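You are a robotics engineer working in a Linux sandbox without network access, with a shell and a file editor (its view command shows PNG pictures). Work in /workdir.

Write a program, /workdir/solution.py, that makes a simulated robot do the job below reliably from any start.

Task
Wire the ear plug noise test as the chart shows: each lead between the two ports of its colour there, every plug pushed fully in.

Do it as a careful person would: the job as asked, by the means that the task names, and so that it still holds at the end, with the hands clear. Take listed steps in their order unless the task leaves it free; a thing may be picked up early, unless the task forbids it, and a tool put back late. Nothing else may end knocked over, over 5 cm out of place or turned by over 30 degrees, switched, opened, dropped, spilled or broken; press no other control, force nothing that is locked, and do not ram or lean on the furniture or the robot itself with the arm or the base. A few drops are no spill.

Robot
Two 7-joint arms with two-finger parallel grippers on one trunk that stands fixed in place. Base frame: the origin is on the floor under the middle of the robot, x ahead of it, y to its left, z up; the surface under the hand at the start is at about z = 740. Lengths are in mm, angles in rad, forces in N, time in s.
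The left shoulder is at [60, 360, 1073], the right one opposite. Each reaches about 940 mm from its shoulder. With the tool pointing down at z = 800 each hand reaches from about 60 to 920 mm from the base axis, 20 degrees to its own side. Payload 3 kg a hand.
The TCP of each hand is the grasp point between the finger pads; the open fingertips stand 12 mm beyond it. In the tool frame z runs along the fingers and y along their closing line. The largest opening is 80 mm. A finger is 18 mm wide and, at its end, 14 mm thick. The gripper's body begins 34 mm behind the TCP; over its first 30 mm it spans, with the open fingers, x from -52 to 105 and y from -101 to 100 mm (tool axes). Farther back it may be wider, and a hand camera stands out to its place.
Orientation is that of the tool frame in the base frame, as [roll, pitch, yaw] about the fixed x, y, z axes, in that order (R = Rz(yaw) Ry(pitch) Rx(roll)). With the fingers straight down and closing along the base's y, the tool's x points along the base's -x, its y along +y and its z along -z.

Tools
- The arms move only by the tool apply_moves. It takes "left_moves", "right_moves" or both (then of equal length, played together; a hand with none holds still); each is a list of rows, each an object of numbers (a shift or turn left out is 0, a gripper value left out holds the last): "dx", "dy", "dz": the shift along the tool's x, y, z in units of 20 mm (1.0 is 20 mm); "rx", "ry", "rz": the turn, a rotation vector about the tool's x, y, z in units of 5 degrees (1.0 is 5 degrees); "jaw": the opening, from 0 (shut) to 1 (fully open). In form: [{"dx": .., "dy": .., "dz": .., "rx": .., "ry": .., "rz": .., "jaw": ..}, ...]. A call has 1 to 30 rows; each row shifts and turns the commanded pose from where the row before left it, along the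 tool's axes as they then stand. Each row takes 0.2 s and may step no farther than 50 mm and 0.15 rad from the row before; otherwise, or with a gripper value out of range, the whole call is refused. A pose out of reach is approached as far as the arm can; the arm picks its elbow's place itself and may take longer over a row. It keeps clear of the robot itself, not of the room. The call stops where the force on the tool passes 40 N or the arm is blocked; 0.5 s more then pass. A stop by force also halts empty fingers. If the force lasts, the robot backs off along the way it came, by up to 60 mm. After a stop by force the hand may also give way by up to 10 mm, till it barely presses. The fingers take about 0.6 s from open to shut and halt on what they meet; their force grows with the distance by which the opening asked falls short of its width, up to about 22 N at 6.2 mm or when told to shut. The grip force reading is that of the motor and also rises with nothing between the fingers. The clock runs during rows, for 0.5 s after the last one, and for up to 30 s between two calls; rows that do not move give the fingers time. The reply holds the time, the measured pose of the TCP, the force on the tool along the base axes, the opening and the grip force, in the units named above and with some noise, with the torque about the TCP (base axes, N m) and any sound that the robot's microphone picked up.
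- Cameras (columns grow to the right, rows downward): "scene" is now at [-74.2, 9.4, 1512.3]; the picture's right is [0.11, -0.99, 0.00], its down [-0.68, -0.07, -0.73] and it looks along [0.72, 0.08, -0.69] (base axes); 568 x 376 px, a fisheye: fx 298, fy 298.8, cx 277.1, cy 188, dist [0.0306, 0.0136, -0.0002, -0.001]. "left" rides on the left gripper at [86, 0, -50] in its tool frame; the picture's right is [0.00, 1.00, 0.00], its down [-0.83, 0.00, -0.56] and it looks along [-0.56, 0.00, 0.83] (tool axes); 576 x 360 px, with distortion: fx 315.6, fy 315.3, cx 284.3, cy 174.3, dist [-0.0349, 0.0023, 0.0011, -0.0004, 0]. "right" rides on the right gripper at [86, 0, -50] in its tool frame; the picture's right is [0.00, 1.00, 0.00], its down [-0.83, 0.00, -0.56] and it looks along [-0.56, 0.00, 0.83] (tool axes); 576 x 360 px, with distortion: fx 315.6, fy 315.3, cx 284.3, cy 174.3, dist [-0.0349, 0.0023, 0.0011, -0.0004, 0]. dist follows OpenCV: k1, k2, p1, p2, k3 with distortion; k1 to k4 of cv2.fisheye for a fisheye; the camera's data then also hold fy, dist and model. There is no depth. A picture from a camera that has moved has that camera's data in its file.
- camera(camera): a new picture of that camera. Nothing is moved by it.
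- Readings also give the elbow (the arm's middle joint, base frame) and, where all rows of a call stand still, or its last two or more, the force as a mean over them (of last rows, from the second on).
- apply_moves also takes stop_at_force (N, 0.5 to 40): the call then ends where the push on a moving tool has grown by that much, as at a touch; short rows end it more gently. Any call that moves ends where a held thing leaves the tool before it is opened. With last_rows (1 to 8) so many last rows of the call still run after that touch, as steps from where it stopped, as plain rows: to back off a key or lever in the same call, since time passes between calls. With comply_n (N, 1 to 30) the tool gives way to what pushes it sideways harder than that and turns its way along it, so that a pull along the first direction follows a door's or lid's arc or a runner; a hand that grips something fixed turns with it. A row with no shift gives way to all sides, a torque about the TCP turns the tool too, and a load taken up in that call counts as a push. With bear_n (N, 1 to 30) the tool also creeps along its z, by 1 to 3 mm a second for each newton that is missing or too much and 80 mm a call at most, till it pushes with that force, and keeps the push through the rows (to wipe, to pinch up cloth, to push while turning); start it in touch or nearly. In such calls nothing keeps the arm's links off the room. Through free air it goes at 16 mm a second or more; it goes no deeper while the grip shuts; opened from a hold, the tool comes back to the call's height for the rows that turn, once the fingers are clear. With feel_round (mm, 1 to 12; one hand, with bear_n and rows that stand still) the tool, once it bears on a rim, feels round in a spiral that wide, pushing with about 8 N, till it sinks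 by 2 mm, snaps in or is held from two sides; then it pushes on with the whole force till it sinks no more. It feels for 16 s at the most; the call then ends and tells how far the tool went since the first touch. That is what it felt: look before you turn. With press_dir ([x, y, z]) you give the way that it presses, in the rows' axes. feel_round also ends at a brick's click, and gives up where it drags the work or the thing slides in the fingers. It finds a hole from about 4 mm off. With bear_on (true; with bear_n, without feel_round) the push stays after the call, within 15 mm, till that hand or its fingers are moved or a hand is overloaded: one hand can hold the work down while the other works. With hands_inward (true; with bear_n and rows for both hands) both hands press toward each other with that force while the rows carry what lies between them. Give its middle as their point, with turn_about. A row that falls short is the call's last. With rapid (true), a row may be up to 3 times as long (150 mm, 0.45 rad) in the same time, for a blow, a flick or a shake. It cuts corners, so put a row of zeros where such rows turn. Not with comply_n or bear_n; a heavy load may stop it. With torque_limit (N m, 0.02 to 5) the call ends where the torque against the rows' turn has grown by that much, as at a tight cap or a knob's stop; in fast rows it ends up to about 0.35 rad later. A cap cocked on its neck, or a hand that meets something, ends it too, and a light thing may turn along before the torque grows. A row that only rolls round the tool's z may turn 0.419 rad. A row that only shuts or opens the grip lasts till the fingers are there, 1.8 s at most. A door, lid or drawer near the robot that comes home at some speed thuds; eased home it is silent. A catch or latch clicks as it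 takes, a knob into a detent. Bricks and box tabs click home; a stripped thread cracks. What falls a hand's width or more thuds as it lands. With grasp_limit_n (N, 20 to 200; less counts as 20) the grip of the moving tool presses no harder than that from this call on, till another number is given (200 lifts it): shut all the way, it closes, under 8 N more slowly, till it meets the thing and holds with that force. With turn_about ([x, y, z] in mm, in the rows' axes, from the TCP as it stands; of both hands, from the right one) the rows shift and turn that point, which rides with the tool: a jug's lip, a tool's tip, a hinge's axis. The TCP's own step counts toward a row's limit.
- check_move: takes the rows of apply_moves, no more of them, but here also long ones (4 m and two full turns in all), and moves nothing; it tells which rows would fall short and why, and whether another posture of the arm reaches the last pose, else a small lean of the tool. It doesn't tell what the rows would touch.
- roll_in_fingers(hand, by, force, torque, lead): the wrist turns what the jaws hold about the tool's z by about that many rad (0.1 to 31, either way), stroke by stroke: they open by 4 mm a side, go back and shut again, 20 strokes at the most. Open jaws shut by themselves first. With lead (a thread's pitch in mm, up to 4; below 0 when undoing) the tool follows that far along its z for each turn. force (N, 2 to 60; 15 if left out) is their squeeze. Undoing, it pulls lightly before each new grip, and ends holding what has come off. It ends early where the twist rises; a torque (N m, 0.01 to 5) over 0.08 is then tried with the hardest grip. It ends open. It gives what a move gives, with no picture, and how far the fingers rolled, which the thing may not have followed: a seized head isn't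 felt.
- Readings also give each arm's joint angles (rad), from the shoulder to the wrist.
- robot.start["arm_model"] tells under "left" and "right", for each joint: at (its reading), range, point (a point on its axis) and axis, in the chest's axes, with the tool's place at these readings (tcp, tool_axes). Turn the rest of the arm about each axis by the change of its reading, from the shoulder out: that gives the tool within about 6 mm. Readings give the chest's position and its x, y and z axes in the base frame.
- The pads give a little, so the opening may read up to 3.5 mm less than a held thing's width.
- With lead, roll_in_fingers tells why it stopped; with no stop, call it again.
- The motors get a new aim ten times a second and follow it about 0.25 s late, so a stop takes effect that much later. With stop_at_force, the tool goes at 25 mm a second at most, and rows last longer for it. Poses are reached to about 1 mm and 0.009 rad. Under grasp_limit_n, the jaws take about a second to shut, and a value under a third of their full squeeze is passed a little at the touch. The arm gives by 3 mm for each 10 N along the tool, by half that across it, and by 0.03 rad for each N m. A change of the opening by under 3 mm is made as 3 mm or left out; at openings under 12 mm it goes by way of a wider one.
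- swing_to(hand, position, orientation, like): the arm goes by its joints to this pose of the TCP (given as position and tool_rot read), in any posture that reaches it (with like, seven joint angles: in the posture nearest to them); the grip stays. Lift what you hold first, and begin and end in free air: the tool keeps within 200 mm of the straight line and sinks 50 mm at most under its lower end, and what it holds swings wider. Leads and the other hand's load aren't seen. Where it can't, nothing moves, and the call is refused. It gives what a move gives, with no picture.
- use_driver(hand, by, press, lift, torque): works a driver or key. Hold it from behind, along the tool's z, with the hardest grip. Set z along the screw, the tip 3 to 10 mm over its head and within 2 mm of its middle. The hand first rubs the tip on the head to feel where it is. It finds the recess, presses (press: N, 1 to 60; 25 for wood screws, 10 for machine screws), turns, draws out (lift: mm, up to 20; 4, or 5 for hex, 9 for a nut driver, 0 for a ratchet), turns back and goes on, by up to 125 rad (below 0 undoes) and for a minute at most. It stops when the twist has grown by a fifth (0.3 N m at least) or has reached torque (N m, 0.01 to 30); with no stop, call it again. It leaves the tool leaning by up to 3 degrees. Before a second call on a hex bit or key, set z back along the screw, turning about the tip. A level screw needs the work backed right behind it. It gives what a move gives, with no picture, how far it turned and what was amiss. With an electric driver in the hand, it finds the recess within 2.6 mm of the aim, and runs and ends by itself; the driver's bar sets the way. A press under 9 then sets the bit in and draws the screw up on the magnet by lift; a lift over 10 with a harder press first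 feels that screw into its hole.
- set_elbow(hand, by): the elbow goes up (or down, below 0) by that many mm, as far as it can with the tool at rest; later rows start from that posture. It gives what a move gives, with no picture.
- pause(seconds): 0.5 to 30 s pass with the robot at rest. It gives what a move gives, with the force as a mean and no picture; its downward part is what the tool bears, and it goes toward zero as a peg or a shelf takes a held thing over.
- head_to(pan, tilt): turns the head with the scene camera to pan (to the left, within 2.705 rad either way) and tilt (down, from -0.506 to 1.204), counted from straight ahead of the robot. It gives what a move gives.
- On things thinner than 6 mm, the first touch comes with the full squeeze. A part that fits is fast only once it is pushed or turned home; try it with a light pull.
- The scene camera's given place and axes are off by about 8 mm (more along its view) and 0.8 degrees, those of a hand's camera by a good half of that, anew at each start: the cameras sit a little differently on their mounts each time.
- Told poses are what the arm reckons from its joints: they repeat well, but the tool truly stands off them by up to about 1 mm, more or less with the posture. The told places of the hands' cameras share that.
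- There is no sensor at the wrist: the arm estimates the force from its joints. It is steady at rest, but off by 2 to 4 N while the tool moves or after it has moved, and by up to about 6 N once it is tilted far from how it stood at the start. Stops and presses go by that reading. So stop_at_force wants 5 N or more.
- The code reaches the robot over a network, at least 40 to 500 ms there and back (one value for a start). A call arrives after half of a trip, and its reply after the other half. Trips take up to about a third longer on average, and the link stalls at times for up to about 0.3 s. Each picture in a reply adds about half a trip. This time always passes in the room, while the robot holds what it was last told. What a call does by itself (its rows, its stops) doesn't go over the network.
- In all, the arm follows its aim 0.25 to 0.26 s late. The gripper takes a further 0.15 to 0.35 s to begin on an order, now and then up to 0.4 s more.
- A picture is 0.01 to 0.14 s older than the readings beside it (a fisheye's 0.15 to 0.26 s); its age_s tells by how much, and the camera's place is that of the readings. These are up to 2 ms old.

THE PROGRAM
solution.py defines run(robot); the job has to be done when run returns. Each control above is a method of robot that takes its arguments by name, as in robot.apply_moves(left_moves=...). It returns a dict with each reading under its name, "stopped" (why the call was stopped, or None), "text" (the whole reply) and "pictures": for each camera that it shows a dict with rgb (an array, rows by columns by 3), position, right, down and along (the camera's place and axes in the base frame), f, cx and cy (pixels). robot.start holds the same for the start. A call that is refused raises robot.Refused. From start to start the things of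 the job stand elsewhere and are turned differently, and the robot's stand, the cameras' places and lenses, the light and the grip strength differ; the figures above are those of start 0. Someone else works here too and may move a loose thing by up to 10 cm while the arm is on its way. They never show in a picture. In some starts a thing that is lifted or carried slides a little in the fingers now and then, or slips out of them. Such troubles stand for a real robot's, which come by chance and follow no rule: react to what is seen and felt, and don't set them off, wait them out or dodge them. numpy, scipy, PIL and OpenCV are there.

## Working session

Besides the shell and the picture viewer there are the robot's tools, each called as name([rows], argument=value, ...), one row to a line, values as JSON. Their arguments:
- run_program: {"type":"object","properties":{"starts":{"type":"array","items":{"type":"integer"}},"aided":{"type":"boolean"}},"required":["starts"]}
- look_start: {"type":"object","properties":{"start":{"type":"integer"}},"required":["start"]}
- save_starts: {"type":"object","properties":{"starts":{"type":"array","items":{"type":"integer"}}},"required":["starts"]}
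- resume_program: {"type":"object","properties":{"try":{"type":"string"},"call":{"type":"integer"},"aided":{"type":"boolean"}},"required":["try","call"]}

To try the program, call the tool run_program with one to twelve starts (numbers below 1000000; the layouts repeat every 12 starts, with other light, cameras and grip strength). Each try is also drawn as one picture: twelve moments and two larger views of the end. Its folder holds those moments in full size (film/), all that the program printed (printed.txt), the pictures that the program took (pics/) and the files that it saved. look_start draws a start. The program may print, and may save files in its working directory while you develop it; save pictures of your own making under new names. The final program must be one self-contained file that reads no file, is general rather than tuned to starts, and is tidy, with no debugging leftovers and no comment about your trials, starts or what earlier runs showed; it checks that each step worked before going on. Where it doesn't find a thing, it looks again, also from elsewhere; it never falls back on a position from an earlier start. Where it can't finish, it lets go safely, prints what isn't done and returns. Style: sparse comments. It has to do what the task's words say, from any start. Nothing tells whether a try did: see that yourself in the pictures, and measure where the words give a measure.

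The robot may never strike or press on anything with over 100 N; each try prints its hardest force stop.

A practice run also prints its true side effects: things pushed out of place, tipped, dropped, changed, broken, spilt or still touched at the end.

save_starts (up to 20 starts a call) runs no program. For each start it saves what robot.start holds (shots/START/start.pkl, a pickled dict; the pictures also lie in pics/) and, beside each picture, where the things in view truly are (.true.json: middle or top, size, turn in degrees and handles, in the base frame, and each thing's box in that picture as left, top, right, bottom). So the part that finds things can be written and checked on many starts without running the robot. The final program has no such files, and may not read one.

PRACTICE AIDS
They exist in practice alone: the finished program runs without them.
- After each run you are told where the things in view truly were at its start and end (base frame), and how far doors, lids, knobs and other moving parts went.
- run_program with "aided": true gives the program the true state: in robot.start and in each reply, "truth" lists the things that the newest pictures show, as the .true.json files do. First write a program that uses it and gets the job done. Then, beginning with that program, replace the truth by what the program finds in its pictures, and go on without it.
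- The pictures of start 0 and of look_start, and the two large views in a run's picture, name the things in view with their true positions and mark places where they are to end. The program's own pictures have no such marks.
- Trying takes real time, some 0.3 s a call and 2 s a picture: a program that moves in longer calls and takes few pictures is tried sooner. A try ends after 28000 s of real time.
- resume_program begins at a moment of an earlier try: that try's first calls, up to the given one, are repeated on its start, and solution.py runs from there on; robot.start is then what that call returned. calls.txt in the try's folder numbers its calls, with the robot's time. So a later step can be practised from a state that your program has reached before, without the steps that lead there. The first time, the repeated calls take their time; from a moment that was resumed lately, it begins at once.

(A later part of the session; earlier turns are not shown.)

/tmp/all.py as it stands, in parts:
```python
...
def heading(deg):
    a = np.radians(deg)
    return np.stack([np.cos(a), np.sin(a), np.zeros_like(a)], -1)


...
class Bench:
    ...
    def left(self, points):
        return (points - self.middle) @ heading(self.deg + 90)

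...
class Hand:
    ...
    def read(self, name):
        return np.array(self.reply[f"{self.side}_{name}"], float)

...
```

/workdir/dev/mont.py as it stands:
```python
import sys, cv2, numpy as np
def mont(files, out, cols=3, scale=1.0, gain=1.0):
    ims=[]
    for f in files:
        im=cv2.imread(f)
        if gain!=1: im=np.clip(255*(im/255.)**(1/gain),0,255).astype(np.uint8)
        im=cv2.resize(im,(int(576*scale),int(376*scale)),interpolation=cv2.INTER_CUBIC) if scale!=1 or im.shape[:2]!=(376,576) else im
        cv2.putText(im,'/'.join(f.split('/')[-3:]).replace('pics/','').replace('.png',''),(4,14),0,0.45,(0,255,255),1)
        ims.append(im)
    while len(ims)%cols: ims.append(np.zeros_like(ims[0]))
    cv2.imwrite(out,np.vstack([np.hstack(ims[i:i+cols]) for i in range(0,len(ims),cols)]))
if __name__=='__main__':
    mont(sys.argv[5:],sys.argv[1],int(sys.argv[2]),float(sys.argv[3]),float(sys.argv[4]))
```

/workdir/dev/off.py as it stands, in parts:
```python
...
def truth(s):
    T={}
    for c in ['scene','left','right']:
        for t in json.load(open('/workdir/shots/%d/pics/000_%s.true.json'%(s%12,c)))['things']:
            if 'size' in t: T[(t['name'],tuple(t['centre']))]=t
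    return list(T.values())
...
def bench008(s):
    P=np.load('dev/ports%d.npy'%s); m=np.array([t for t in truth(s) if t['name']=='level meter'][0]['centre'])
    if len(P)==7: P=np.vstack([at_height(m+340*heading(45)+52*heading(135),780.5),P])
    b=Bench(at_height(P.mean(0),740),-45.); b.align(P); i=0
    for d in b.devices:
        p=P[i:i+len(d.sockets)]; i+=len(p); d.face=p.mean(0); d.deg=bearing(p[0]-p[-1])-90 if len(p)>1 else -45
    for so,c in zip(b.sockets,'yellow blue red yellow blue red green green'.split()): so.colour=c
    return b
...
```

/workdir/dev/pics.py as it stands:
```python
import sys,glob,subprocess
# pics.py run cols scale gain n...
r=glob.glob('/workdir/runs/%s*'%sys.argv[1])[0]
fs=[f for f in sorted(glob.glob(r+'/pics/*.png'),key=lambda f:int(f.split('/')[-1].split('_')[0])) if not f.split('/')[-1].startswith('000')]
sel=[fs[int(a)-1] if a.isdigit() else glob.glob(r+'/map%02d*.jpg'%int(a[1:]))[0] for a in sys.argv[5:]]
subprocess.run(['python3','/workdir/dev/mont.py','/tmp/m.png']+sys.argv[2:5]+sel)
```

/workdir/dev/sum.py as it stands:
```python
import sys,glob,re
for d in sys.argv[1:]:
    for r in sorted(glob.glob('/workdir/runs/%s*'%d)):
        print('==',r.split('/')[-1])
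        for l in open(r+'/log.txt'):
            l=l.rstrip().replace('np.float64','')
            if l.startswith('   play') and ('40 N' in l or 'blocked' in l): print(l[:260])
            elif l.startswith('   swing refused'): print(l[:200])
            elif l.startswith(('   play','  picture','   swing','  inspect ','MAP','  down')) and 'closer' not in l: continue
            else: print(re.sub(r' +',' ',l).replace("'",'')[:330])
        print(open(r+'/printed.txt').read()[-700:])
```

```bash
cd /workdir && python3 dev/sum.py 016_start17 016_start12 | grep -v "^ speaker\|^ test ears\|^ battery\|^ level\|ring off" | cut -c1-200
```

```text
== 016_start17
sockets [2, 5, 5, 6, 6, 6, 6, 2] mount [-0.11637, 3.18591, -3.7773, 0.01008, -0.00742, -0.00844]
options [(red, 181, 109, 48, (7.4, Pinch)), (red, -278, 87, -132, (7.8, Pinch)), (yellow, 287, 155, 38, (10.6, Pose)), (yellow, -171, 162, -133, (9.4, Pose)), (green, 156, 214, 49, (13.1, Pose)), (gre
 lay blue at (-42, 127, -86)
 pinch -146.0 56.0 deg -72 tilt 24 open 57 over 52 fwd True cost 4.6
options [(red, 182, 110, 48, (13.1, Pinch)), (red, -277, 87, -135, (13.2, Pinch)), (yellow, 287, 155, 37, (16.6, Pose)), (yellow, -171, 162, -133, (17.3, Pinch)), (green, 157, 214, 49, (19.1, Pose)), 
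 grip blue [721.7 257.2 754.9] -36 -> test ears LEFT back 0.0
 held [-0.4 0.7 1.2] 0.75
 poke 0 0 depth 7.8 side -0.2 up 0.6
 push [-2.3 2.5 -0.5] None F [-14.1 -1.6 1.1]
 push [-1.3 2.3 -0.5] None F [-17.7 1.9 0.7]
 push [ 1.7 2. -0.7] None F [-18.9 6.6 -0.1]
 push [ 9.6 -2. -0.4] snap F [-10.8 4.3 -3.2]
options [(red, 182, 109, 48, (7.1, Pinch)), (red, -277, 87, -135, (7.2, Pinch)), (yellow, 287, 155, 37, (16.6, Pose)), (yellow, -171, 162, -133, (17.3, Pinch)), (green, 156, 214, 49, (19.1, Pose)), (g
 grip blue [518.2 168.5 754.9] -56 -> level meter LEFT back 0.0
 held [ 0. 0.8 -0.5] 0.58
 poke 0 0 depth 8.6 side 0.2 up -0.3
 push [ 1.4 0.2 -0.2] snap F [-12.2 -0.9 2.1]
options [(red, 182, 109, 49, (7.1, Pinch)), (red, -277, 87, -134, (7.2, Pinch)), (yellow, 287, 155, 37, (10.5, Pose)), (yellow, -171, 162, -133, (9.4, Pose)), (green, 155, 213, 52, (12.9, Pose)), (gre
 grip red [701.7 296.5 754.9] 48 -> test ears RIGHT back 0.0
SETBACK the fingers met something above the table
options [(red, 182, 109, 49, (-1.9, Pinch)), (red, -277, 87, -133, (-4.8, Pinch)), (yellow, 287, 155, 37, (10.5, Pose)), (yellow, -171, 162, -132, (9.4, Pose)), (green, 155, 213, 52, (12.9, Pose)), (g
 lay red at (-149, 102, -80)
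 pinch -229.0 89.0 deg -111 tilt 8 open 25 over 24 fwd True cost 2.2
options [(red, -150, 98, -62, (-0.6, Pose)), (red, 176, 99, 31, (2.7, Pinch)), (yellow, -171, 162, -132, (15.4, Pose)), (yellow, 287, 155, 38, (16.5, Pose)), (green, 155, 213, 52, (18.9, Pose)), (gree
 grip red [472.9 75.9 754.9] -63 -> level meter RIGHT back 0.0
 held [1.8 0.4 1.3] 0.77
 held [1. 0.4 1.1] 0.76
 poke 0 0 depth 8.3 side -0.1 up 0.5
 push [ 1.2 0.1 -0.4] snap F [-10.2 -3.1 0.9]
options [(red, 179, 100, 22, (1.1, Pinch)), (yellow, 287, 155, 37, (16.5, Pose)), (yellow, -172, 162, -133, (15.4, Pose)), (green, 155, 213, 52, (18.9, Pose)), (green, -301, 170, -128, (17.7, Pose))]
 lay red at (253, 116, 23)
 pinch 186.0 97.0 deg -9 tilt 0 open 36 over -32 fwd True cost 3.2
options [(red, 250, 116, 24, (-0.6, Pose)), (yellow, 288, 155, 36, (10.7, Pose)), (yellow, -171, 162, -133, (9.5, Pose)), (green, 155, 213, 52, (12.9, Pose)), (green, -301, 170, -129, (11.7, Pose))]
 grip red [743. 351.5 754.9] 23 -> test ears RIGHT back 0.0
 held [2.2 0.4 0.1] 0.79
 held [2.6 0.9 0.1] 0.80
 poke 0 0 depth 3.8 side -0.1 up -0.0
 again depth 10.5 False F [-1.6 -3. -0.1]
 push [ 1. 0.5 -0.5] snap F [-9.9 -5.3 1.7]
options [(yellow, 287, 155, 36, (10.6, Pose)), (yellow, -171, 162, -133, (9.5, Pose)), (green, 155, 213, 52, (12.9, Pose)), (green, -301, 170, -128, (11.7, Pose))]
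 grip yellow [426.5 103.9 754.9] -132 -> level meter TONE back 0.0
 held [-0.4 0.7 1.2] 0.59
 held [0.2 0.5 1.3] 0.60
 poke 0 0 depth 2.6 side -0.2 up -1.0
 again depth 7.8 False F [-8.6 -5. -0.6]
 push [-3.4 0.6 0. ] None F [-22.4 -7.3 1.8]
 push [1.1 0.3 0.4] snap F [-15.6 -6.1 1.5]
options [(yellow, 293, 152, 21, (-1.4, Pinch)), (green, 156, 213, 51, (12.9, Pinch)), (green, -301, 170, -129, (11.6, Pose))]
 lay yellow at (305, 100, 0)
 pinch 292.0 153.0 deg 23 tilt 0 open 19 over -23 fwd True cost 0.3
options [(yellow, 308, 103, 3, (-2.6, Pose)), (green, -301, 170, -129, (11.8, Pose)), (green, 156, 213, 52, (12.9, Pose))]
 grip yellow [792.8 386.1 754.9] 3 -> speaker INPUT back 0.0
 held [-4.8 0.3 0.4] 0.65
 held [-4.4 0.2 0.6] 0.66
 poke 0 0 depth 5.5 side 0.2 up -0.3
 push [-0.8 1.6 0.2] None F [-11.9 -3.4 4.2]
 push [2.2 1.3 0.5] None F [-10.4 0.3 2.8]
 push [4.3 1. 0.3] snap F [-13.3 0.9 4.2]
options [(green, 155, 213, 53, (12.9, Pose)), (green, -301, 170, -129, (11.7, Pose))]
 grip green [327. 21.4 754.9] -129 -> battery pack POWER back 0.0
 held [0.4 0.5 1.7] 0.59
 held [-0.8 0.6 1.3] 0.58
 poke 0 0 depth 3.0 side 0.3 up -0.7
 again depth 3.4 True F [-0.1 0.7 0.5]
 poke 0 2 depth 2.7 side 0.3 up -1.2
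 again depth 3.3 True F [-3. -0.5 0. ]
 poke 0 -2 depth -0.6 side 0.7 up -0.8
 again depth -0.5 True F [-2.9 -2.7 -0.5]
 poke 0 4 depth -0.3 side -0.4 up -0.4
 again depth 3.6 False F [-9.1 -1.6 0.3]
 push [ 0.4 -0.1 -1.4] None F [-13. -2.5 0.5]
 push [ 4.3 -0.2 -1.1] None F [-8. -2. -1.4]
 push [ 7. 0.8 -0.5] None F [-12.1 -0. -0.6]
 push [10.5 1.8 0.2] snap F [-15.5 2.7 -1.2]
options [(green, 83, 214, 45, (-2.8, Pose))]
 grip green [557.5 303.1 754.9] 46 -> level meter POWER back 0.0
 held [-1. 0.7 1.3] 0.66
 held [-1.6 0.7 1.4] 0.67
 poke 0 0 depth 2.4 side 0.2 up -0.4
 again depth 5.2 False F [-1.7 -1.1 0.2]
 push [0.3 0.1 0. ] snap F [-11.9 -1.2 3.9]
Setback: the fingers met something above the table
All eight plugs are seated.

== 016_start12
sockets [4, 5, 6, 6, 5, 4, 4, 4] mount [-0.34992, 0.79199, 9.03732, 0.00341, -0.00447, 0.0085]
options [(red, 338, 47, 44, (4.8, Pinch)), (red, -121, 38, -136), (yellow, -144, 184, -140, (8.8, Pose)), (yellow, 314, 160, 40, (10.0, Pose)), (green, 241, 149, 42, (10.4, Pinch)), (green, -218, 153,
 lay red at (217, 100, 2)
 pinch 276.0 46.0 deg 267 tilt 24 open 39 over 36 fwd False cost 3.6
options [(red, 234, 111, -4, (-3.0, Pinch)), (red, -174, 12, -105, (-4.0, Pinch)), (yellow, 314, 160, 40, (10.0, Pose)), (yellow, -144, 184, -140, (8.8, Pose)), (green, 241, 148, 42, (10.7, Pinch)), (
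 lay red at (-168, 105, -104)
 pinch -110.0 46.0 deg -62 tilt 24 open 39 over 48 fwd True cost 3.1
options [(red, 233, 134, 35, (2.0, Pinch)), (red, -152, 92, -78, (-1.5, Pose)), (yellow, 314, 160, 40, (16.0, Pose)), (yellow, -144, 184, -140, (14.8, Pose)), (green, 240, 148, 41, (18.2, Pinch)), (gr
 grip red [487. 75.7 754.9] -77 -> level meter RIGHT back 0.0
 held [-2.8 -0.8 0.1] 0.65
 poke 0 0 depth 8.2 side 0.1 up -0.5
 push [ 1. -0.1 -0.2] snap F [-9. 0.6 1.3]
options [(red, 233, 134, 40, (1.5, Pinch)), (yellow, 314, 160, 41, (16.0, Pose)), (yellow, -144, 184, -139, (14.8, Pose)), (green, 241, 148, 41, (18.5, Pinch)), (green, -218, 152, -137, (16.6, Pose)),
 lay red at (236, 94, 14)
 pinch 41.0 184.0 deg 40 tilt 8 open 25 over 180 fwd True cost 9.3
options [(red, 236, 119, 48, (-0.7, Pinch)), (yellow, -129, 215, -141, (14.9, Pose)), (yellow, 317, 178, 56, (17.9, Pinch)), (green, 241, 146, 46, (18.0, Pinch)), (green, -218, 152, -138, (16.5, Pose)
 lay red at (211, 97, 5)
 pinch 200.0 117.0 deg 43 tilt 8 open 15 over 12 fwd True cost 2.5
options [(red, 213, 100, 30, (-1.1, Pose)), (yellow, -129, 215, -141, (9.2, Pose)), (yellow, 317, 177, 56, (12.2, Pinch)), (green, 241, 146, 46, (16.6, Pinch)), (green, -218, 152, -137, (16.5, Pose)),
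 grip red [740.9 314.4 754.9] 30 -> test ears RIGHT back 0.0
 held [ 4.6 -0.4 -1.8] 0.57
 poke 0 0 depth 0.2 side 0.3 up 0.2
 again depth 7.1 False F [0.8 1.4 0.1]
 push [-1.2 0.3 -1.3] snap F [-13.2 1.1 0.7]
options [(yellow, -130, 216, -136, (9.8, Pose)), (yellow, 317, 178, 56, (12.8, Pinch)), (green, 241, 146, 46, (10.3, Pinch)), (green, -218, 151, -139, (10.5, Pose)), (blue, -281, 70, -140, (6.2, Pinch
 lay blue at (-136, 95, -87)
 pinch -229.0 67.0 deg -82 tilt 24 open 57 over 28 fwd True cost 4.3
SETBACK the fingers met something above the table
options [(yellow, -130, 216, -138, (9.8, Pose)), (yellow, 317, 178, 55, (12.8, Pinch)), (green, 240, 146, 45, (10.3, Pinch)), (green, -218, 151, -137, (10.5, Pose)), (blue, -281, 70, -141, (-1.7, Pinc
 lay blue at (148, 101, 31)
 pinch 25.0 55.0 deg 294 tilt 16 open 57 over 128 fwd False cost 10.6
options [(yellow, -130, 216, -137, (15.8, Pose)), (yellow, 317, 178, 55, (18.8, Pinch)), (green, 241, 145, 46, (16.3, Pinch)), (green, -218, 152, -137, (16.5, Pose)), (blue, 137, 67, -27, (6.9, Pose))
 grip blue [707.4 249.8 754.9] -28 -> test ears LEFT back 0.0
 held [ 0.2 -0.7 0.1] 0.79
 poke 0 0 depth 2.2 side 0.7 up -1.5
 again depth 3.3 True F [2.3 1.6 0.9]
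 poke 0 2 depth 1.8 side 0.4 up -1.7
 again depth 2.4 True F [-0.8 1.6 -2. ]
 poke 0 -2 depth 3.6 side 0.2 up 0.0
 again depth 10.3 False F [-0.4 2.2 0.4]
 push [-0.1 0.7 0.3] None F [-9. 1.6 0.6]
 push [1.5 0.6 0.3] snap F [-12.7 2.5 0.4]
options [(yellow, 317, 178, 54, (12.8, Pinch)), (yellow, -130, 217, -136, (9.8, Pose)), (green, 241, 146, 47, (16.6, Pinch)), (green, -218, 152, -138, (16.5, Pose)), (blue, -71, 54, -54, (2.8, Pinch))
 lay blue at (-130, 103, -87)
 pinch -70.0 60.0 deg -54 tilt 0 open 22 over -20 fwd True cost 3.0
options [(yellow, -126, 218, -130, (10.1, Pose)), (yellow, 317, 178, 55, (13.1, Pinch)), (green, 241, 146, 46, (16.5, Pinch)), (green, -218, 152, -137, (16.5, Pose)), (blue, -129, 105, -85, (8.0, Pose
 grip blue [496.4 101.1 754.9] -85 -> level meter LEFT back 0.0
 held [-1.6 -1.2 0.9] 0.74
 poke 0 0 depth 7.9 side 0.1 up 0.1
SETBACK the blue plug did not seat in the level meter LEFT socket
 inspect closer level meter LEFT 2.5 0.60
 inspect closer level meter LEFT 2.5 0.62
 push [-1.3 -0.2 -0.5] snap F [-12.9 5.6 0.9]
options [(yellow, -126, 218, -130, (10.1, Pose)), (yellow, 317, 178, 54, (13.1, Pinch)), (green, 241, 146, 46, (10.4, Pinch)), (green, -218, 152, -137, (10.5, Pose))]
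 grip yellow [428.4 182.1 754.9] -129 -> level meter TONE back 0.0
 held [ 0.6 -1. 1.6] 0.71
 poke 0 0 depth 6.9 side 0.1 up -1.1
 push [-3.5 0.1 0.4] None F [-18.9 -1.1 3.6]
 push [0.3 0.3 0.4] snap F [-17.2 1.3 2.4]
options [(yellow, 315, 178, 27, (-2.3, Pose)), (green, 241, 146, 46, (18.2, Pose)), (green, -218, 152, -139, (16.5, Pose))]
 grip yellow [761.5 442.4 754.9] 27 -> speaker INPUT back 0.0
 held [ 3.4 -0.8 0.7] 0.66
 poke 0 0 depth 2.6 side -0.1 up -1.0
 again depth 7.1 False F [-6. 1. -1.1]
 push [0.7 1. 0.8] snap F [-8.8 0.2 0.3]
   swing refused it found no way there; nothing moved
options [(green, -218, 152, -137, (10.5, Pose)), (green, 241, 145, 46, (12.2, Pose))]
 grip green [408.4 71. 754.9] -137 -> battery pack POWER back 0.0
 held [-0. -1.3 1.3] 0.69
 poke 0 0 depth 2.4 side -0.1 up -0.6
 again depth 5.1 False F [0.3 0.9 0.9]
 push [-0.9 0.7 -0.2] None F [-11.2 1.4 3.1]
 push [ 2.7 0.7 -0.6] None F [-10.1 2.2 -0.3]
 push [ 5. -0.1 -0.7] snap F [-14.9 2.5 0.4]
options []
 inspect closer speaker INPUT -3.0 0.64
 inspect closer test ears LEFT -2.5 0.68
 inspect closer test ears RIGHT -2.5 0.74
 inspect closer level meter TONE -3.0 0.71
 inspect closer level meter LEFT -1.0 0.61
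 inspect closer level meter RIGHT -0.5 0.76
 inspect closer battery pack POWER -6.5 0.59
options [(green, 122, 150, 34, (1.7, Pinch))]
 lay green at (92, 102, 15)
 pinch -69.0 148.0 deg 49 tilt 8 open 15 over 168 fwd True cost 15.8
options [(green, 98, 137, 28, (1.3, Pinch))]
 lay green at (-72, 168, -1)
 pinch 108.0 134.0 deg 11 tilt 0 open 24 over -35 fwd True cost 9.2
SETBACK the fingers met something above the table
options [(green, 98, 138, 27, (5.7, Pinch))]
 lay green at (54, 83, -2)
 pinch -50.0 174.0 deg 35 tilt 8 open 15 over 128 fwd True cost 10.3
options [(green, -22, 208, 148, (4.9, Pinch))]
 lay green at (-41, 185, 6)
 pinch -21.0 205.0 deg 329 tilt 0 open 19 over -23 fwd False cost 2.6
   play 1 {} [508.6 236.5 752. ] F [2.  0.6 2.8] op 14.9 q [ 0.3  0.5 -0.   2.5  0.   0.2 -0.3]  stopped in row 1 (left hand): the force on the tool passed its limit at 40 N (the readings are from aft
SETBACK the green lead is not in the fingers
options [(green, -23, 207, 148, (9.2, Pinch))]
 lay green at (-41, 185, 6)
 pinch -22.0 204.0 deg 329 tilt 0 open 19 over -23 fwd False cost 3.8
options [(green, -38, 184, 79, (9.1, Pinch))]
 lay green at (-41, 185, 6)
 pinch -38.0 184.0 deg 79 tilt 0 open 19 over -23 fwd True cost 3.3
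options [(green, -39, 183, 72, (12.5, Pinch))]
 lay green at (-47, 185, 6)
 pinch -37.0 184.0 deg 72 tilt 0 open 19 over -26 fwd True cost 5.0
options [(green, -47, 177, 69, (9.0, Pose))]
 lay green at (-66, 163, -2)
 pinch -82.0 160.0 deg 71 tilt 8 open 15 over 16 fwd True cost 5.2
options [(green, -62, 162, 10, (12.8, Pose))]
 lay green at (-41, 185, 6)
 pinch -58.0 160.0 deg 1 tilt 0 open 19 over -26 fwd True cost 2.9
options [(green, -47, 172, 55, (11.2, Pose))]
 grip green [505.3 186.4 754.9] 54 -> level meter POWER back 4.0
 held [-9.6 -2.8 -0.4] 0.51
 trouble with plug in hand: the green plug has slipped in the fingers
SETBACK the green plug has slipped in the fingers
options [(green, -45, 178, 54, (14.5, Pose))]
 grip green [502.5 192. 754.9] 53 -> level meter POWER back 0.0
 held [-6.8 -2.9 -0. ] 0.51
 poke 0 0 depth -2.2 side -1.1 up 0.4
 again depth 0.6 False F [-0.4 1.6 1.8]
 push [-1. -0.8 -2.1] snap F [-12.2 -1.6 0.5]
Setback: the fingers met something above the table
Setback: the blue plug did not seat in the level meter LEFT socket
Setback: the fingers met something above the table
Setback: the green lead is not in the fingers
Setback: the green plug has slipped in the fingers
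All eight plugs are seated.
```

View /workdir/runs/016_start12/film.png

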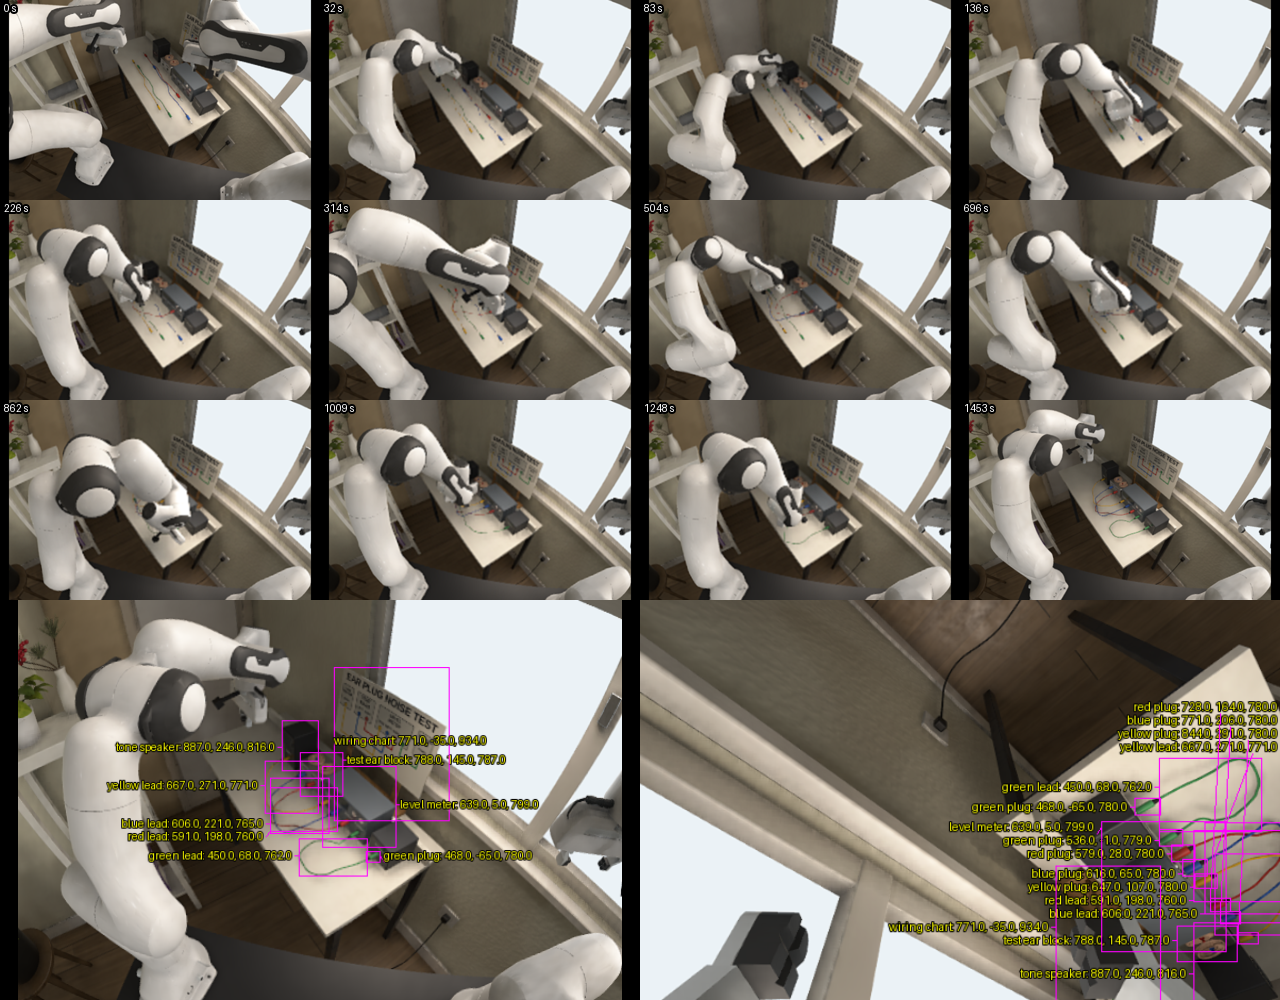

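```bash
cd /workdir && python3 dev/sum.py 016_start18 016_start16 | grep -v "ring off\|^options\|^Setback" | cut -c1-150
```

```text
== 016_start18
sockets [2, 3, 3, 3, 5, 6, 4, 3] mount [2.27595, 1.64087, -3.83265, -0.01219, -0.00116, 0.00717]
 battery pack [541.4 -87.4 780.4] -43.7
 test ears [824. 182.1 780.7] -45.1
 speaker [904.2 303.6 780.7] -47.7
 level meter [672.4 43.9 780.4] -45.1
 lay green at (286, 116, 6)
 pinch -193.0 143.0 deg -126 tilt 8 open 15 over 16 fwd True cost 3.5
 lay green at (3, 60, -58)
 pinch -46.0 82.0 deg -69 tilt 8 open 25 over 20 fwd True cost 2.7
 grip green [683.8 155.9 754.9] -58 -> battery pack POWER back 0.0
 held [1.2 1.7 0.2] 0.61
 poke 0 0 depth 2.9 side -0.0 up 0.1
 again depth 4.7 False F [ 2.4 -1.3 -0.4]
 push [0.8 0.1 0.2] snap F [-7.2 -0.7 -2. ]
 lay green at (90, 132, 27)
 pinch 110.0 171.0 deg 57 tilt 0 open 24 over -23 fwd True cost 0.5
 lay green at (40, 137, 10)
 pinch 83.0 132.0 deg 37 tilt 0 open 24 over -20 fwd True cost 0.6
 lay green at (-10, 131, -2)
 pinch 37.0 135.0 deg 21 tilt 0 open 24 over -23 fwd True cost 1.0
 lay green at (65, 147, 21)
 pinch -13.0 132.0 deg -9 tilt 0 open 19 over -20 fwd True cost 0.8
 grip green [657.4 249.8 754.9] 17 -> level meter POWER back 0.0
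 held [-5.2 1.6 0.9] 0.76
 held [-5.4 1.6 0.7] 0.75
 poke 0 0 depth 5.9 side -0.0 up -0.1
 again depth 6.4 True F [ 2.8 -0.3 -0.1]
 poke 0 2 depth 4.2 side 0.1 up -0.8
 again depth 6.4 False F [ 1. -1.6 -0.6]
 push [-1.3 0.1 -1.8] None F [-13.5 -3.8 3. ]
 push [ 2.7 -0.3 -1.5] snap F [-8.5 -1.9 -3.4]
 lay blue at (174, 144, 47)
 pinch 137.0 43.0 deg -20 tilt 24 open 80 over 48 fwd True cost 4.6
 grip blue [533.2 -0.9 754.9] -72 -> level meter LEFT back 0.0
 held [ 0.4 1.4 -0.4] 0.61
 poke 0 0 depth 7.9 side -0.2 up -0.7
 push [-0.8 0.5 -0.1] None F [-9.7 -1.6 1.7]
 push [ 1.5 0.7 -0.2] snap F [-13.9 -0.9 2.3]
 lay blue at (300, 128, 25)
 pinch 131.0 142.0 deg 9 tilt 8 open 15 over 16 fwd True cost 1.6
 grip blue [833.8 392.7 754.9] 27 -> test ears LEFT back 0.0
 held [-0.8 1.5 -0.2] 0.66
 poke 0 0 depth 7.8 side 0.2 up -0.7
 push [-1.1 0.9 -0.2] None F [-12.3 -4.1 3.2]
 push [ 0.5 0.6 -0.3] None F [-14.4 -4.7 3.7]
 push [ 3. 0.5 -0.1] snap F [-18. -5.4 2.6]
 lay red at (192, 141, 29)
 pinch 184.0 87.0 deg 16 tilt 24 open 25 over 20 fwd True cost 2.9
 grip red [771.9 350.1 754.9] 32 -> test ears RIGHT back 0.0
 held [-4.2 1.3 -0.1] 0.72
 held [-3. 1.4 0.1] 0.74
 poke 0 0 depth 8.4 side 0.3 up 0.2
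 push [ 0.9 -0.3 -0.7] snap F [-5.7 -2.7 -1.5]
 lay red at (-175, 90, -82)
 pinch -163.0 97.0 deg -93 tilt 16 open 25 over 20 fwd True cost 1.5
 grip red [541.4 37.3 754.9] -59 -> level meter RIGHT back 0.0
 held [-3.6 1.5 3.9] 0.65
 trouble with plug in hand: the red plug has slipped in the fingers
SETBACK the red plug has slipped in the fingers
 grip red [520.6 58.6 754.9] -49 -> level meter RIGHT back 0.0
 held [-7. -1.4 4.9] 0.20
 trouble with plug in hand: the red plug has slipped in the fingers
SETBACK the red plug has slipped in the fingers
 grip red [509.2 37.5 754.9] -27 -> level meter RIGHT back 0.0
 held [-2.8 1.1 4.5] 0.59
 trouble with plug in hand: the red plug has slipped in the fingers
SETBACK the red plug has slipped in the fingers
 grip red [522.7 48.4 754.9] -48 -> level meter RIGHT back 0.0
 held [-6.2 1.9 4. ] 0.41
 trouble with plug in hand: the red plug has slipped in the fingers
SETBACK the red plug has slipped in the fingers
 grip red [533.9 50.7 754.9] -40 -> level meter RIGHT back 0.0
 held [-0.8 1.4 4.6] 0.35
 trouble with plug in hand: the red plug has slipped in the fingers
SETBACK the red plug has slipped in the fingers
 lay yellow at (166, 121, 10)
 pinch 146.0 120.0 deg 51 tilt 0 open 24 over -20 fwd True cost 0.7
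   play 1 {} [747.1 289.5 752.4] F [-0.5 -1.5  2.9] op 10.8 q [ 0.3  0.9 -0.2  1.6  0.3  0.7  0.8]  stopped in row 1 (left hand): the force on the too
 lay yellow at (-251, 169, -117)
 pinch -227.0 147.0 deg -94 tilt 0 open 19 over -14 fwd True cost 4.4
 grip yellow [436.1 50.6 754.9] -109 -> level meter TONE back 0.0
 held [-1.2 1.3 0.6] 0.67
 held [-0.4 1.2 0.7] 0.68
 poke 0 0 depth 6.9 side -0.1 up -0.3
 push [-3.4 0.5 -0.6] None F [-11. -3. 0.9]
 push [ 0.9 0.3 -0.1] snap F [-7.1 -2.9 -0.1]
 grip yellow [755.8 325.6 754.9] -24 -> speaker INPUT back 0.0
 held [-3.2 1.6 2. ] 0.57
 poke 0 0 depth 2.4 side 0.7 up 0.2
 again depth 7.8 False F [-3.1 -0.9 -3. ]
 push [1.1 0.6 1.2] None F [-5.7 -0.1 -0.3]
 push [3.9 0.4 0.9] None F [-6.5 -1. 0.8]
 push [7.4 0.9 0.5] None F [-6.8 0.5 1. ]
 push [12.8 -0.2 0.2] None F [-6.8 -0.4 1.6]
SETBACK the yellow plug did not seat in the speaker INPUT socket
 push [ 4.4 0.2 -0.4] None F [ 3.8 -3.7 0.3]
 push [ 6. 0.4 -0.3] None F [-0.5 -3.9 0.4]
 push [ 9.5 0.8 -0.3] None F [-0.3 -2.4 0.6]
 push [12.6 1.5 0.1] None F [-5. -2.4 0.6]
SETBACK the yellow plug did not seat in the speaker INPUT socket
 push [ 4. -0.1 -0.2] None F [3.6 0.2 0.3]
 push [ 6.8 0. -0.1] None F [ 1.4 -0.1 0. ]
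 push [10.7 0.2 -0.2] None F [-0. -0.6 -0.4]
 push [14.2 0.9 0.6] None F [-6.4 -0.9 0.1]
SETBACK the yellow plug did not seat in the speaker INPUT socket
 lay red at (-163, 111, -85)
 pinch -174.0 87.0 deg -41 tilt 0 open 22 over -32 fwd True cost 2.8
 grip red [525.6 68.9 754.9] -51 -> level meter RIGHT back 0.0
 held [-3.6 1.3 3.9] 0.55
 trouble with plug in hand: the red plug has slipped in the fingers
SETBACK the red plug has slipped in the fingers
 grip red [530.7 55.8 754.9] -49 -> level meter RIGHT back 0.0
 held [-1.6 1.3 0.2] 0.65
 poke 0 0 depth 7.9 side -0.4 up -0.7
 push [1.6 0.3 0.4] snap F [-6.4 -1.9 0.6]
 inspect closer speaker INPUT -14.0 0.41
SETBACK the hand did not get to where it was sent
 inspect closer speaker INPUT -14.0 0.45
 inspect closer test ears LEFT -3.0 0.72
 inspect closer test ears RIGHT -1.5 0.70
 inspect closer level meter TONE -3.0 0.66
 inspect closer level meter LEFT -2.5 0.65
 inspect closer level meter RIGHT -2.5 0.70
 inspect closer level meter POWER -3.5 0.69
 inspect closer battery pack POWER -3.5 0.60
Not done: no plug is seated in speaker INPUT

== 016_start16
sockets [2, 3, 4, 3, 3, 3, 3, 2] mount [-0.72604, 3.20682, 0.37925, 0.00233, -0.00402, -0.00156]
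 level meter [658.1 56.5 780.5] -50.6
 speaker [892.7 291.9 780.6] -45.5
 test ears [807.4 184.6 780.4] -44.1
 battery pack [539.4 -88.4 780.4] -43.5
 lay blue at (119, 204, 45)
 pinch 109.0 34.0 deg 294 tilt 24 open 80 over 68 fwd False cost 6.8
 lay blue at (-127, 116, -48)
 pinch -181.0 65.0 deg -54 tilt 24 open 25 over 20 fwd True cost 3.8
 grip blue [647.3 353. 754.9] -22 -> test ears LEFT back 0.0
 held [-1.6 -0.2 -0.6] 0.49
 held [-2. -0.2 -0.7] 0.50
 poke 0 0 depth 4.2 side -0.5 up 0.1
 again depth 4.3 True F [-2.9 -1. 2.2]
 poke 0 2 depth 4.6 side 0.6 up -0.9
 again depth 4.6 True F [-2. 0.7 2.8]
 poke 0 -2 depth 4.5 side -0.4 up -0.7
 again depth 4.5 True F [-2.1 -0.8 0.5]
 poke 0 4 depth 4.5 side 0.7 up -0.1
 again depth 4.5 True F [-2.1 -0.6 -0.8]
 poke 0 -4 depth 4.7 side -0.0 up -0.9
 again depth 4.7 True F [-4.3 -0.3 2.3]
 poke 2 0 depth 4.6 side 0.1 up -1.3
 again depth 4.4 True F [-3.5 -0.1 -1. ]
 poke -2 0 depth 4.5 side -0.2 up 0.1
 again depth 4.5 True F [-3.1 -0.4 2.1]
 poke 0 -6 depth 4.5 side -0.5 up -0.4
 again depth 4.6 True F [-2.4 0.2 1.4]
 poke 0 6 depth 4.7 side 0.9 up 0.7
 again depth 4.8 True F [-4.2 1.3 0.4]
 trouble with plug in hand: the blue plug missed the test ears LEFT socket
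SETBACK the blue plug missed the test ears LEFT socket
 grip blue [748.5 239.4 754.9] -47 -> test ears LEFT back 0.0
 held [ 0.6 -0.4 0.3] 0.78
 held [ 0.4 -0.5 0.6] 0.80
 poke 0 0 depth 8.6 side 0.2 up 0.2
 push [ 0.6 0.5 -0.2] snap F [-12.6 0.6 1.9]
 grip blue [528.6 105.7 754.9] -70 -> level meter LEFT back 0.0
 held [ 2. -0.4 -0.6] 0.65
 poke 0 0 depth 8.1 side 0.3 up -0.2
 push [-0.1 1. -0.7] None F [-12.7 1.2 0.4]
 push [ 2.8 0.1 -0.4] None F [-11. 3.6 -0.8]
 push [ 7.6 -0.4 -0.6] None F [-9.8 0.5 -1.2]
 push [10.3 -1.3 -0.3] snap F [-15.8 -2. -2.4]
 lay red at (103, 95, -5)
 pinch 210.0 106.0 deg 57 tilt 0 open 22 over -17 fwd True cost 1.6
SETBACK the fingers met something above the table
 lay red at (-159, 104, -92)
 pinch -199.0 89.0 deg 20 tilt 24 open 25 over 16 fwd False cost 2.2
 grip red [516.3 70.4 754.9] -97 -> level meter RIGHT back 0.0
 held [-1.8 -1. -0.4] 0.75
 held [-1.6 -0.7 -0.4] 0.74
 poke 0 0 depth 8.5 side 0.2 up -0.5
 push [ 0.5 -3.1 -0.5] None F [-16.6 -6. 1.5]
 push [ 2.8 -2.9 -0.6] None F [-18.9 -12.3 -0.2]
 push [ 6.2 -0.3 -0.8] None F [-17.8 -12.5 -2.2]
 push [ 7.1 -0.1 -0.7] None F [-29.9 -16.7 0.8]
SETBACK the red plug did not seat in the level meter RIGHT socket
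 push [ 4.3 -0. 0.1] None F [-0.6 -2.8 1.8]
 push [ 4.3 -0.1 0.1] None F [-10.3 -3.2 3.9]
 push [4.4 0. 0.2] None F [-21. -4.8 5.4]
 push [4.7 0. 0.1] None F [-35. -6.8 7.7]
SETBACK the red plug did not seat in the level meter RIGHT socket
 push [4. 0. 0.] None F [-1.9 -4.8 1.6]
 push [4.1 0.1 0. ] None F [-13. -6.3 4. ]
 push [4.2 0.1 0. ] None F [-22.8 -6.9 6.2]
 push [4.4 0.2 0. ] None F [-35.2 -8.8 8. ]
SETBACK the red plug did not seat in the level meter RIGHT socket
 lay red at (239, 198, 35)
 pinch 247.0 101.0 deg 2 tilt 0 open 36 over -17 fwd True cost 2.7
 grip red [737.2 410.1 754.9] 38 -> test ears RIGHT back 0.0
 held [ 1. -0.3 -1.2] 0.76
 held [-1.2 -0.4 -0.7] 0.75
 poke 0 0 depth 8.0 side 0.1 up -0.9
 push [0. 0.2 0. ] snap F [-12.2 -0.8 1.1]
 grip green [405.7 9.1 754.9] -137 -> battery pack POWER back 0.0
 held [-5.8 -1. 1.3] 0.64
 held [-5.4 -0.8 1.6] 0.64
 poke 0 0 depth 3.5 side -0.0 up -0.8
 again depth 6.4 False F [-11.1 -3. 3.1]
 push [-1.5 0.2 -0.4] None F [-18.3 0.5 4.2]
 push [-1.1 0. -0.5] None F [-23.5 -1.4 4. ]
 push [ 3. -0.2 0.4] snap F [-23.4 -0.6 3.6]
 lay green at (9, 136, 5)
 pinch 117.0 152.0 deg 39 tilt 0 open 19 over -23 fwd True cost 8.2
 grip green [611.4 205.2 754.9] 2 -> level meter POWER back 0.0
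 held [ 0.8 -0.7 2. ] 0.71
 held [-0.8 -0.5 1.3] 0.72
 held [-1. -1.1 1.4] 0.71
 poke 0 0 depth 7.0 side 0.3 up -0.8
 push [ 3.1 -0.5 0.4] None F [-0.9 -0.9 0.3]
 push [ 6.1 0.8 -0.4] None F [-0.2 -0.5 1.9]
 push [11. -0.3 0.5] None F [-2.8 -1.8 -0.4]
 push [13.6 0.5 -1.9] None F [-6.3 -0.9 0.5]
SETBACK the green plug did not seat in the level meter POWER socket
 inspect closer level meter POWER -13.0 0.01
 inspect closer level meter POWER -8.0 0.01
SETBACK the green lead is not in the fingers
 inspect closer level meter POWER -1.5 0.01
 inspect closer level meter POWER -4.0 0.01
SETBACK the green lead is not in the fingers
 inspect closer level meter POWER -8.0 0.01
 inspect closer level meter POWER 0.0 0.00
 lay yellow at (-125, 182, -107)
 pinch -178.0 210.0 deg -141 tilt 0 open 19 over -23 fwd True cost 1.5
 inspect closer level meter POWER -8.5 0.01
 inspect closer level meter POWER -6.5 0.00
 grip yellow [810. 408.9 754.9] 32 -> speaker INPUT back 0.0
 held [-2. -0.5 0.7] 0.64
 held [-1. -0.8 0.8] 0.66
 held [-1. -0.8 1. ] 0.67
 poke 0 0 depth 5.1 side -0.1 up 0.0
 push [1.5 0.4 0.2] None F [-6.4 -2. 0.7]
 push [ 3.8 -0. 0.3] None F [-10.1 -0.7 1.1]
 push [7.9 0.6 0.5] None F [-9.1 -1.4 0.9]
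 push [13. -0.2 -0.2] None F [-9. -1.2 3.7]
SETBACK the yellow plug did not seat in the speaker INPUT socket
 inspect closer level meter POWER -9.0 0.01
 inspect closer level meter POWER -10.0 0.00
 push [ 3.9 0.7 -0.4] None F [-3.1 -1.7 3.3]
 push [ 6. 0.3 -0.1] None F [-4.4 -3. 1.5]
 push [ 9.8 0.3 -0.1] None F [-3. -1.2 1.9]
 push [13. -0.1 0.6] None F [-9.5 -0.2 2. ]
SETBACK the yellow plug did not seat in the speaker INPUT socket
 inspect closer level meter POWER -5.5 0.01
 inspect closer level meter POWER -7.0 0.01
 push [4.4 0. 0.1] None F [-1.3 -0.1 1.6]
 push [6.2 0.2 0.1] None F [-1.3 0.5 1.7]
 push [10.4 0.4 0.1] None F [-4.7 1.2 1.7]
 push [13.4 0.4 -0.2] None F [-12.3 -2.1 3.3]
SETBACK the yellow plug did not seat in the speaker INPUT socket
 inspect closer level meter POWER -2.0 0.01
 inspect closer level meter POWER -10.5 0.00
 grip yellow [512.6 174.2 754.9] -132 -> level meter TONE back 0.0
 held [-0.6 -1.1 0.3] 0.63
 held [-0.2 -0.5 0.1] 0.65
 poke 0 0 depth 7.4 side 0.7 up -0.3
 push [-0.1 -0.5 -0.6] None F [-12.1 -4.3 1.4]
 push [-0.1 -0.4 -0.4] None F [-19.8 -7.8 2.1]
 push [ 0.3 -0.2 -0.4] None F [-29.9 -10.4 3.8]
 push [ 2.9 0. -1. ] None F [-36.7 -11. 1.4]
SETBACK the yellow plug did not seat in the level meter TONE socket
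 inspect closer speaker INPUT -14.0 0.43
 inspect closer level meter POWER -3.0 0.01
 inspect closer level meter POWER -5.0 0.00
 push [-0.6 0.2 0. ] None F [-18.3 -4.4 2.7]
 push [-0.5 0.4 -0.2] None F [-25.5 -4.6 3.2]
 push [-0.2 0.5 -0.4] None F [-33.6 -5.8 4.2]
 push [ 3.1 0.9 -1.2] None F [-35.8 -6.6 3.3]
SETBACK the yellow plug did not seat in the level meter TONE socket
 inspect closer level meter POWER 1.5 0.01
 inspect closer level meter POWER -6.5 0.01
 push [-0.3 0.4 -0.3] None F [-13.9 -3.2 3.7]
 push [-0.2 0.8 -0.6] None F [-21.3 -5.3 5.3]
 push [ 0.1 0.9 -0.9] None F [-28.1 -3.3 4.4]
 push [ 2. 1. -1.3] None F [-37.7 -3.3 1.4]
SETBACK the yellow plug did not seat in the level meter TONE socket
 inspect closer level meter POWER -11.0 0.01
 inspect closer level meter POWER -11.5 0.01
 inspect closer speaker INPUT -14.0 0.48
 inspect closer test ears LEFT -1.0 0.70
 inspect closer test ears RIGHT -2.0 0.69
 inspect closer level meter TONE -1.0 0.66
 inspect closer level meter LEFT -12.0 0.52
 inspect closer level meter RIGHT -5.0 0.61
 inspect closer level meter POWER -7.0 0.01
 inspect closer level meter POWER -11.5 0.01
 inspect closer battery pack POWER -3.0 0.58
 inspect closer level meter POWER -10.0 0.01
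 inspect closer level meter POWER -14.0 0.01
 in the level meter RIGHT socket
Not done: no plug is seated in speaker INPUT, level meter TONE, level meter RIGHT, level meter POWER
```

```bash
cd /workdir && cat > dev/t13.py <<'E'
exec(open('dev/off.py').read())
inw=heading(-45.)
for s in range(12):
    b=bench008(s); T=truth(s)
    ch=[t for t in T if 'chart' in t['name']]
    c=np.array(ch[0]['centre'])@inw if ch else np.nan
    tr={t['name']:t for t in T}
    print(s,'chart %.0f'%c,' '.join('%s back %.0f deg %.0f left %.0f|'%(d.name[:5],d.face@inw+d.depth,d.deg,b.left(d.face)) for d in b.devices), [(k[:5],round(np.array(t['centre'])@inw),t.get('turn')) for k,t in tr.items() if k in('battery pack','level meter')])
print(T[0].keys(), [ (t['name'],t['size']) for t in T if 'lead' not in t['name'] and 'plug' not in t['name']])
E
python3 dev/t13.py; python3 dev/pics.py 016_start18 3 0.8 1.3 1 5 7 8 10 11
```

```text
0 chart 569 speak back 503 deg -45 left 259| test  back 505 deg -45 left 118| level back 502 deg -45 left -87| batte back 498 deg -45 left -259| [('batte', 443, None), ('level', 447, None)]
1 chart 566 speak back 500 deg -45 left 264| test  back 479 deg -44 left 113| level back 502 deg -45 left -77| batte back 486 deg -45 left -264| [('batte', 431, None), ('level', 448, None)]
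2 chart 613 speak back 534 deg -45 left 205| test  back 542 deg -41 left 157| level back 545 deg -50 left -72| batte back 544 deg -45 left -214| [('batte', 479, None), ('level', 486, None)]
3 chart 612 speak back 545 deg -45 left 260| test  back 545 deg -49 left 124| level back 542 deg -51 left -73| batte back 554 deg -45 left -260| [('level', 487, None), ('batte', 499, None)]
4 chart nan speak back 527 deg -45 left 260| test  back 542 deg -44 left 123| level back 535 deg -51 left -73| batte back 556 deg -45 left -260| [('batte', 499, None), ('level', 479, None)]
5 chart 565 speak back 499 deg -45 left 270| test  back 489 deg -49 left 126| level back 501 deg -45 left -77| batte back 491 deg -45 left -270| [('batte', 436, None), ('level', 448, None)]
6 chart nan speak back 522 deg -45 left 266| test  back 552 deg -45 left 124| level back 551 deg -45 left -81| batte back 553 deg -45 left -266| [('batte', 499, None), ('level', 498, None)]
7 chart 663 speak back 573 deg -45 left 267| test  back 584 deg -38 left 115| level back 603 deg -45 left -81| batte back 587 deg -45 left -267| [('batte', 530, None), ('level', 547, None)]
8 chart 663 speak back 601 deg -45 left 261| test  back 589 deg -46 left 120| level back 602 deg -45 left -73| batte back 599 deg -45 left -261| [('batte', 544, None), ('level', 547, None)]
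9 chart 559 speak back 483 deg -45 left 264| test  back 503 deg -45 left 128| level back 478 deg -47 left -79| batte back 477 deg -45 left -264| [('batte', 421, None), ('level', 424, None)]
10 chart 612 speak back 524 deg -45 left 263| test  back 525 deg -47 left 127| level back 530 deg -39 left -83| batte back 549 deg -45 left -263| [('batte', 494, None), ('level', 476, None)]
11 chart 665 speak back 603 deg -45 left 269| test  back 582 deg -49 left 127| level back 585 deg -39 left -82| batte back 580 deg -45 left -269| [('batte', 524, None), ('level', 530, None)]
dict_keys(['name', 'centre', 'size', 'yaw', 'tilt', 'foot_top_z']) [('battery pack', [90.0, 110.0, 88.0]), ('level meter', [220.0, 113.0, 118.0]), ('wiring chart', [420.0, 70.0, 389.0]), ('test ear block', [130.0, 100.0, 94.0])]
```

View /tmp/m.png

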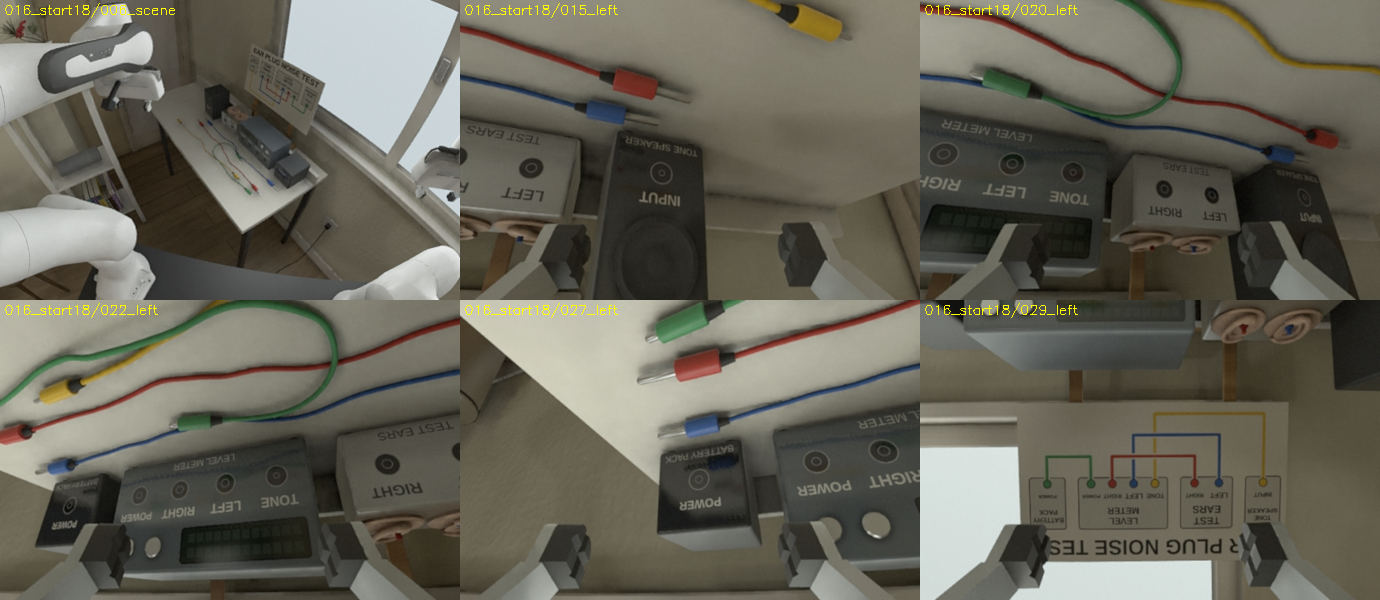

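```bash
cd /workdir && grep -n "MAP\|SETBACK\| lay \| grip " runs/016_start18/log.txt | head -42 | cut -c1-90 | awk '{printf "%s | ", $0} END {print ""}' | sed 's/clock [0-9.]*//g'; python3 dev/pics.py 016_start18 2 0.75 1.3 m1 m3 m5 m7 m9 m11 m13 m15
```

```text
35:MAP map01_survey  | 39:MAP map02_close  | 40:  lay green at (286, 116, 6) | 63:MAP map03_survey  | 67:MAP map04_close  | 68:  lay green at (3, 60, -58) | 91:MAP map05_survey  | 95:MAP map06_close  | 96:  grip green [683.8 155.9 754.9] -58 -> battery pack POWER back 0.0 | 134:MAP map07_survey  | 138:MAP map08_close  | 139:  lay green at (90, 132, 27) | 163:MAP map09_survey  | 167:MAP map10_close  | 168:  lay green at (40, 137, 10) | 192:MAP map11_survey  | 196:MAP map12_close  | 197:  lay green at (-10, 131, -2) | 218:MAP map13_survey  | 222:MAP map14_close  | 223:  lay green at (65, 147, 21) | 248:MAP map15_survey  | 252:MAP map16_close  | 253:  grip green [657.4 249.8 754.9] 17 -> level meter POWER back 0.0 | 305:MAP map17_survey  | 309:MAP map18_close  | 310:  lay blue at (174, 144, 47) | 332:MAP map19_survey  | 336:MAP map20_close  | 337:  grip blue [533.2  -0.9 754.9] -72 -> level meter LEFT back 0.0 | 378:MAP map21_survey  | 382:MAP map22_close  | 383:  lay blue at (300, 128, 25) | 409:MAP map23_survey  | 413:MAP map24_close  | 414:  grip blue [833.8 392.7 754.9] 27 -> test ears LEFT back 0.0 | 459:MAP map25_survey  | 463:MAP map26_close  | 464:  lay red at (192, 141, 29) | 488:MAP map27_survey  | 492:MAP map28_close  | 493:  grip red [771.9 350.1 754.9] 32 -> test ears RIGHT back 0.0 | 
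```

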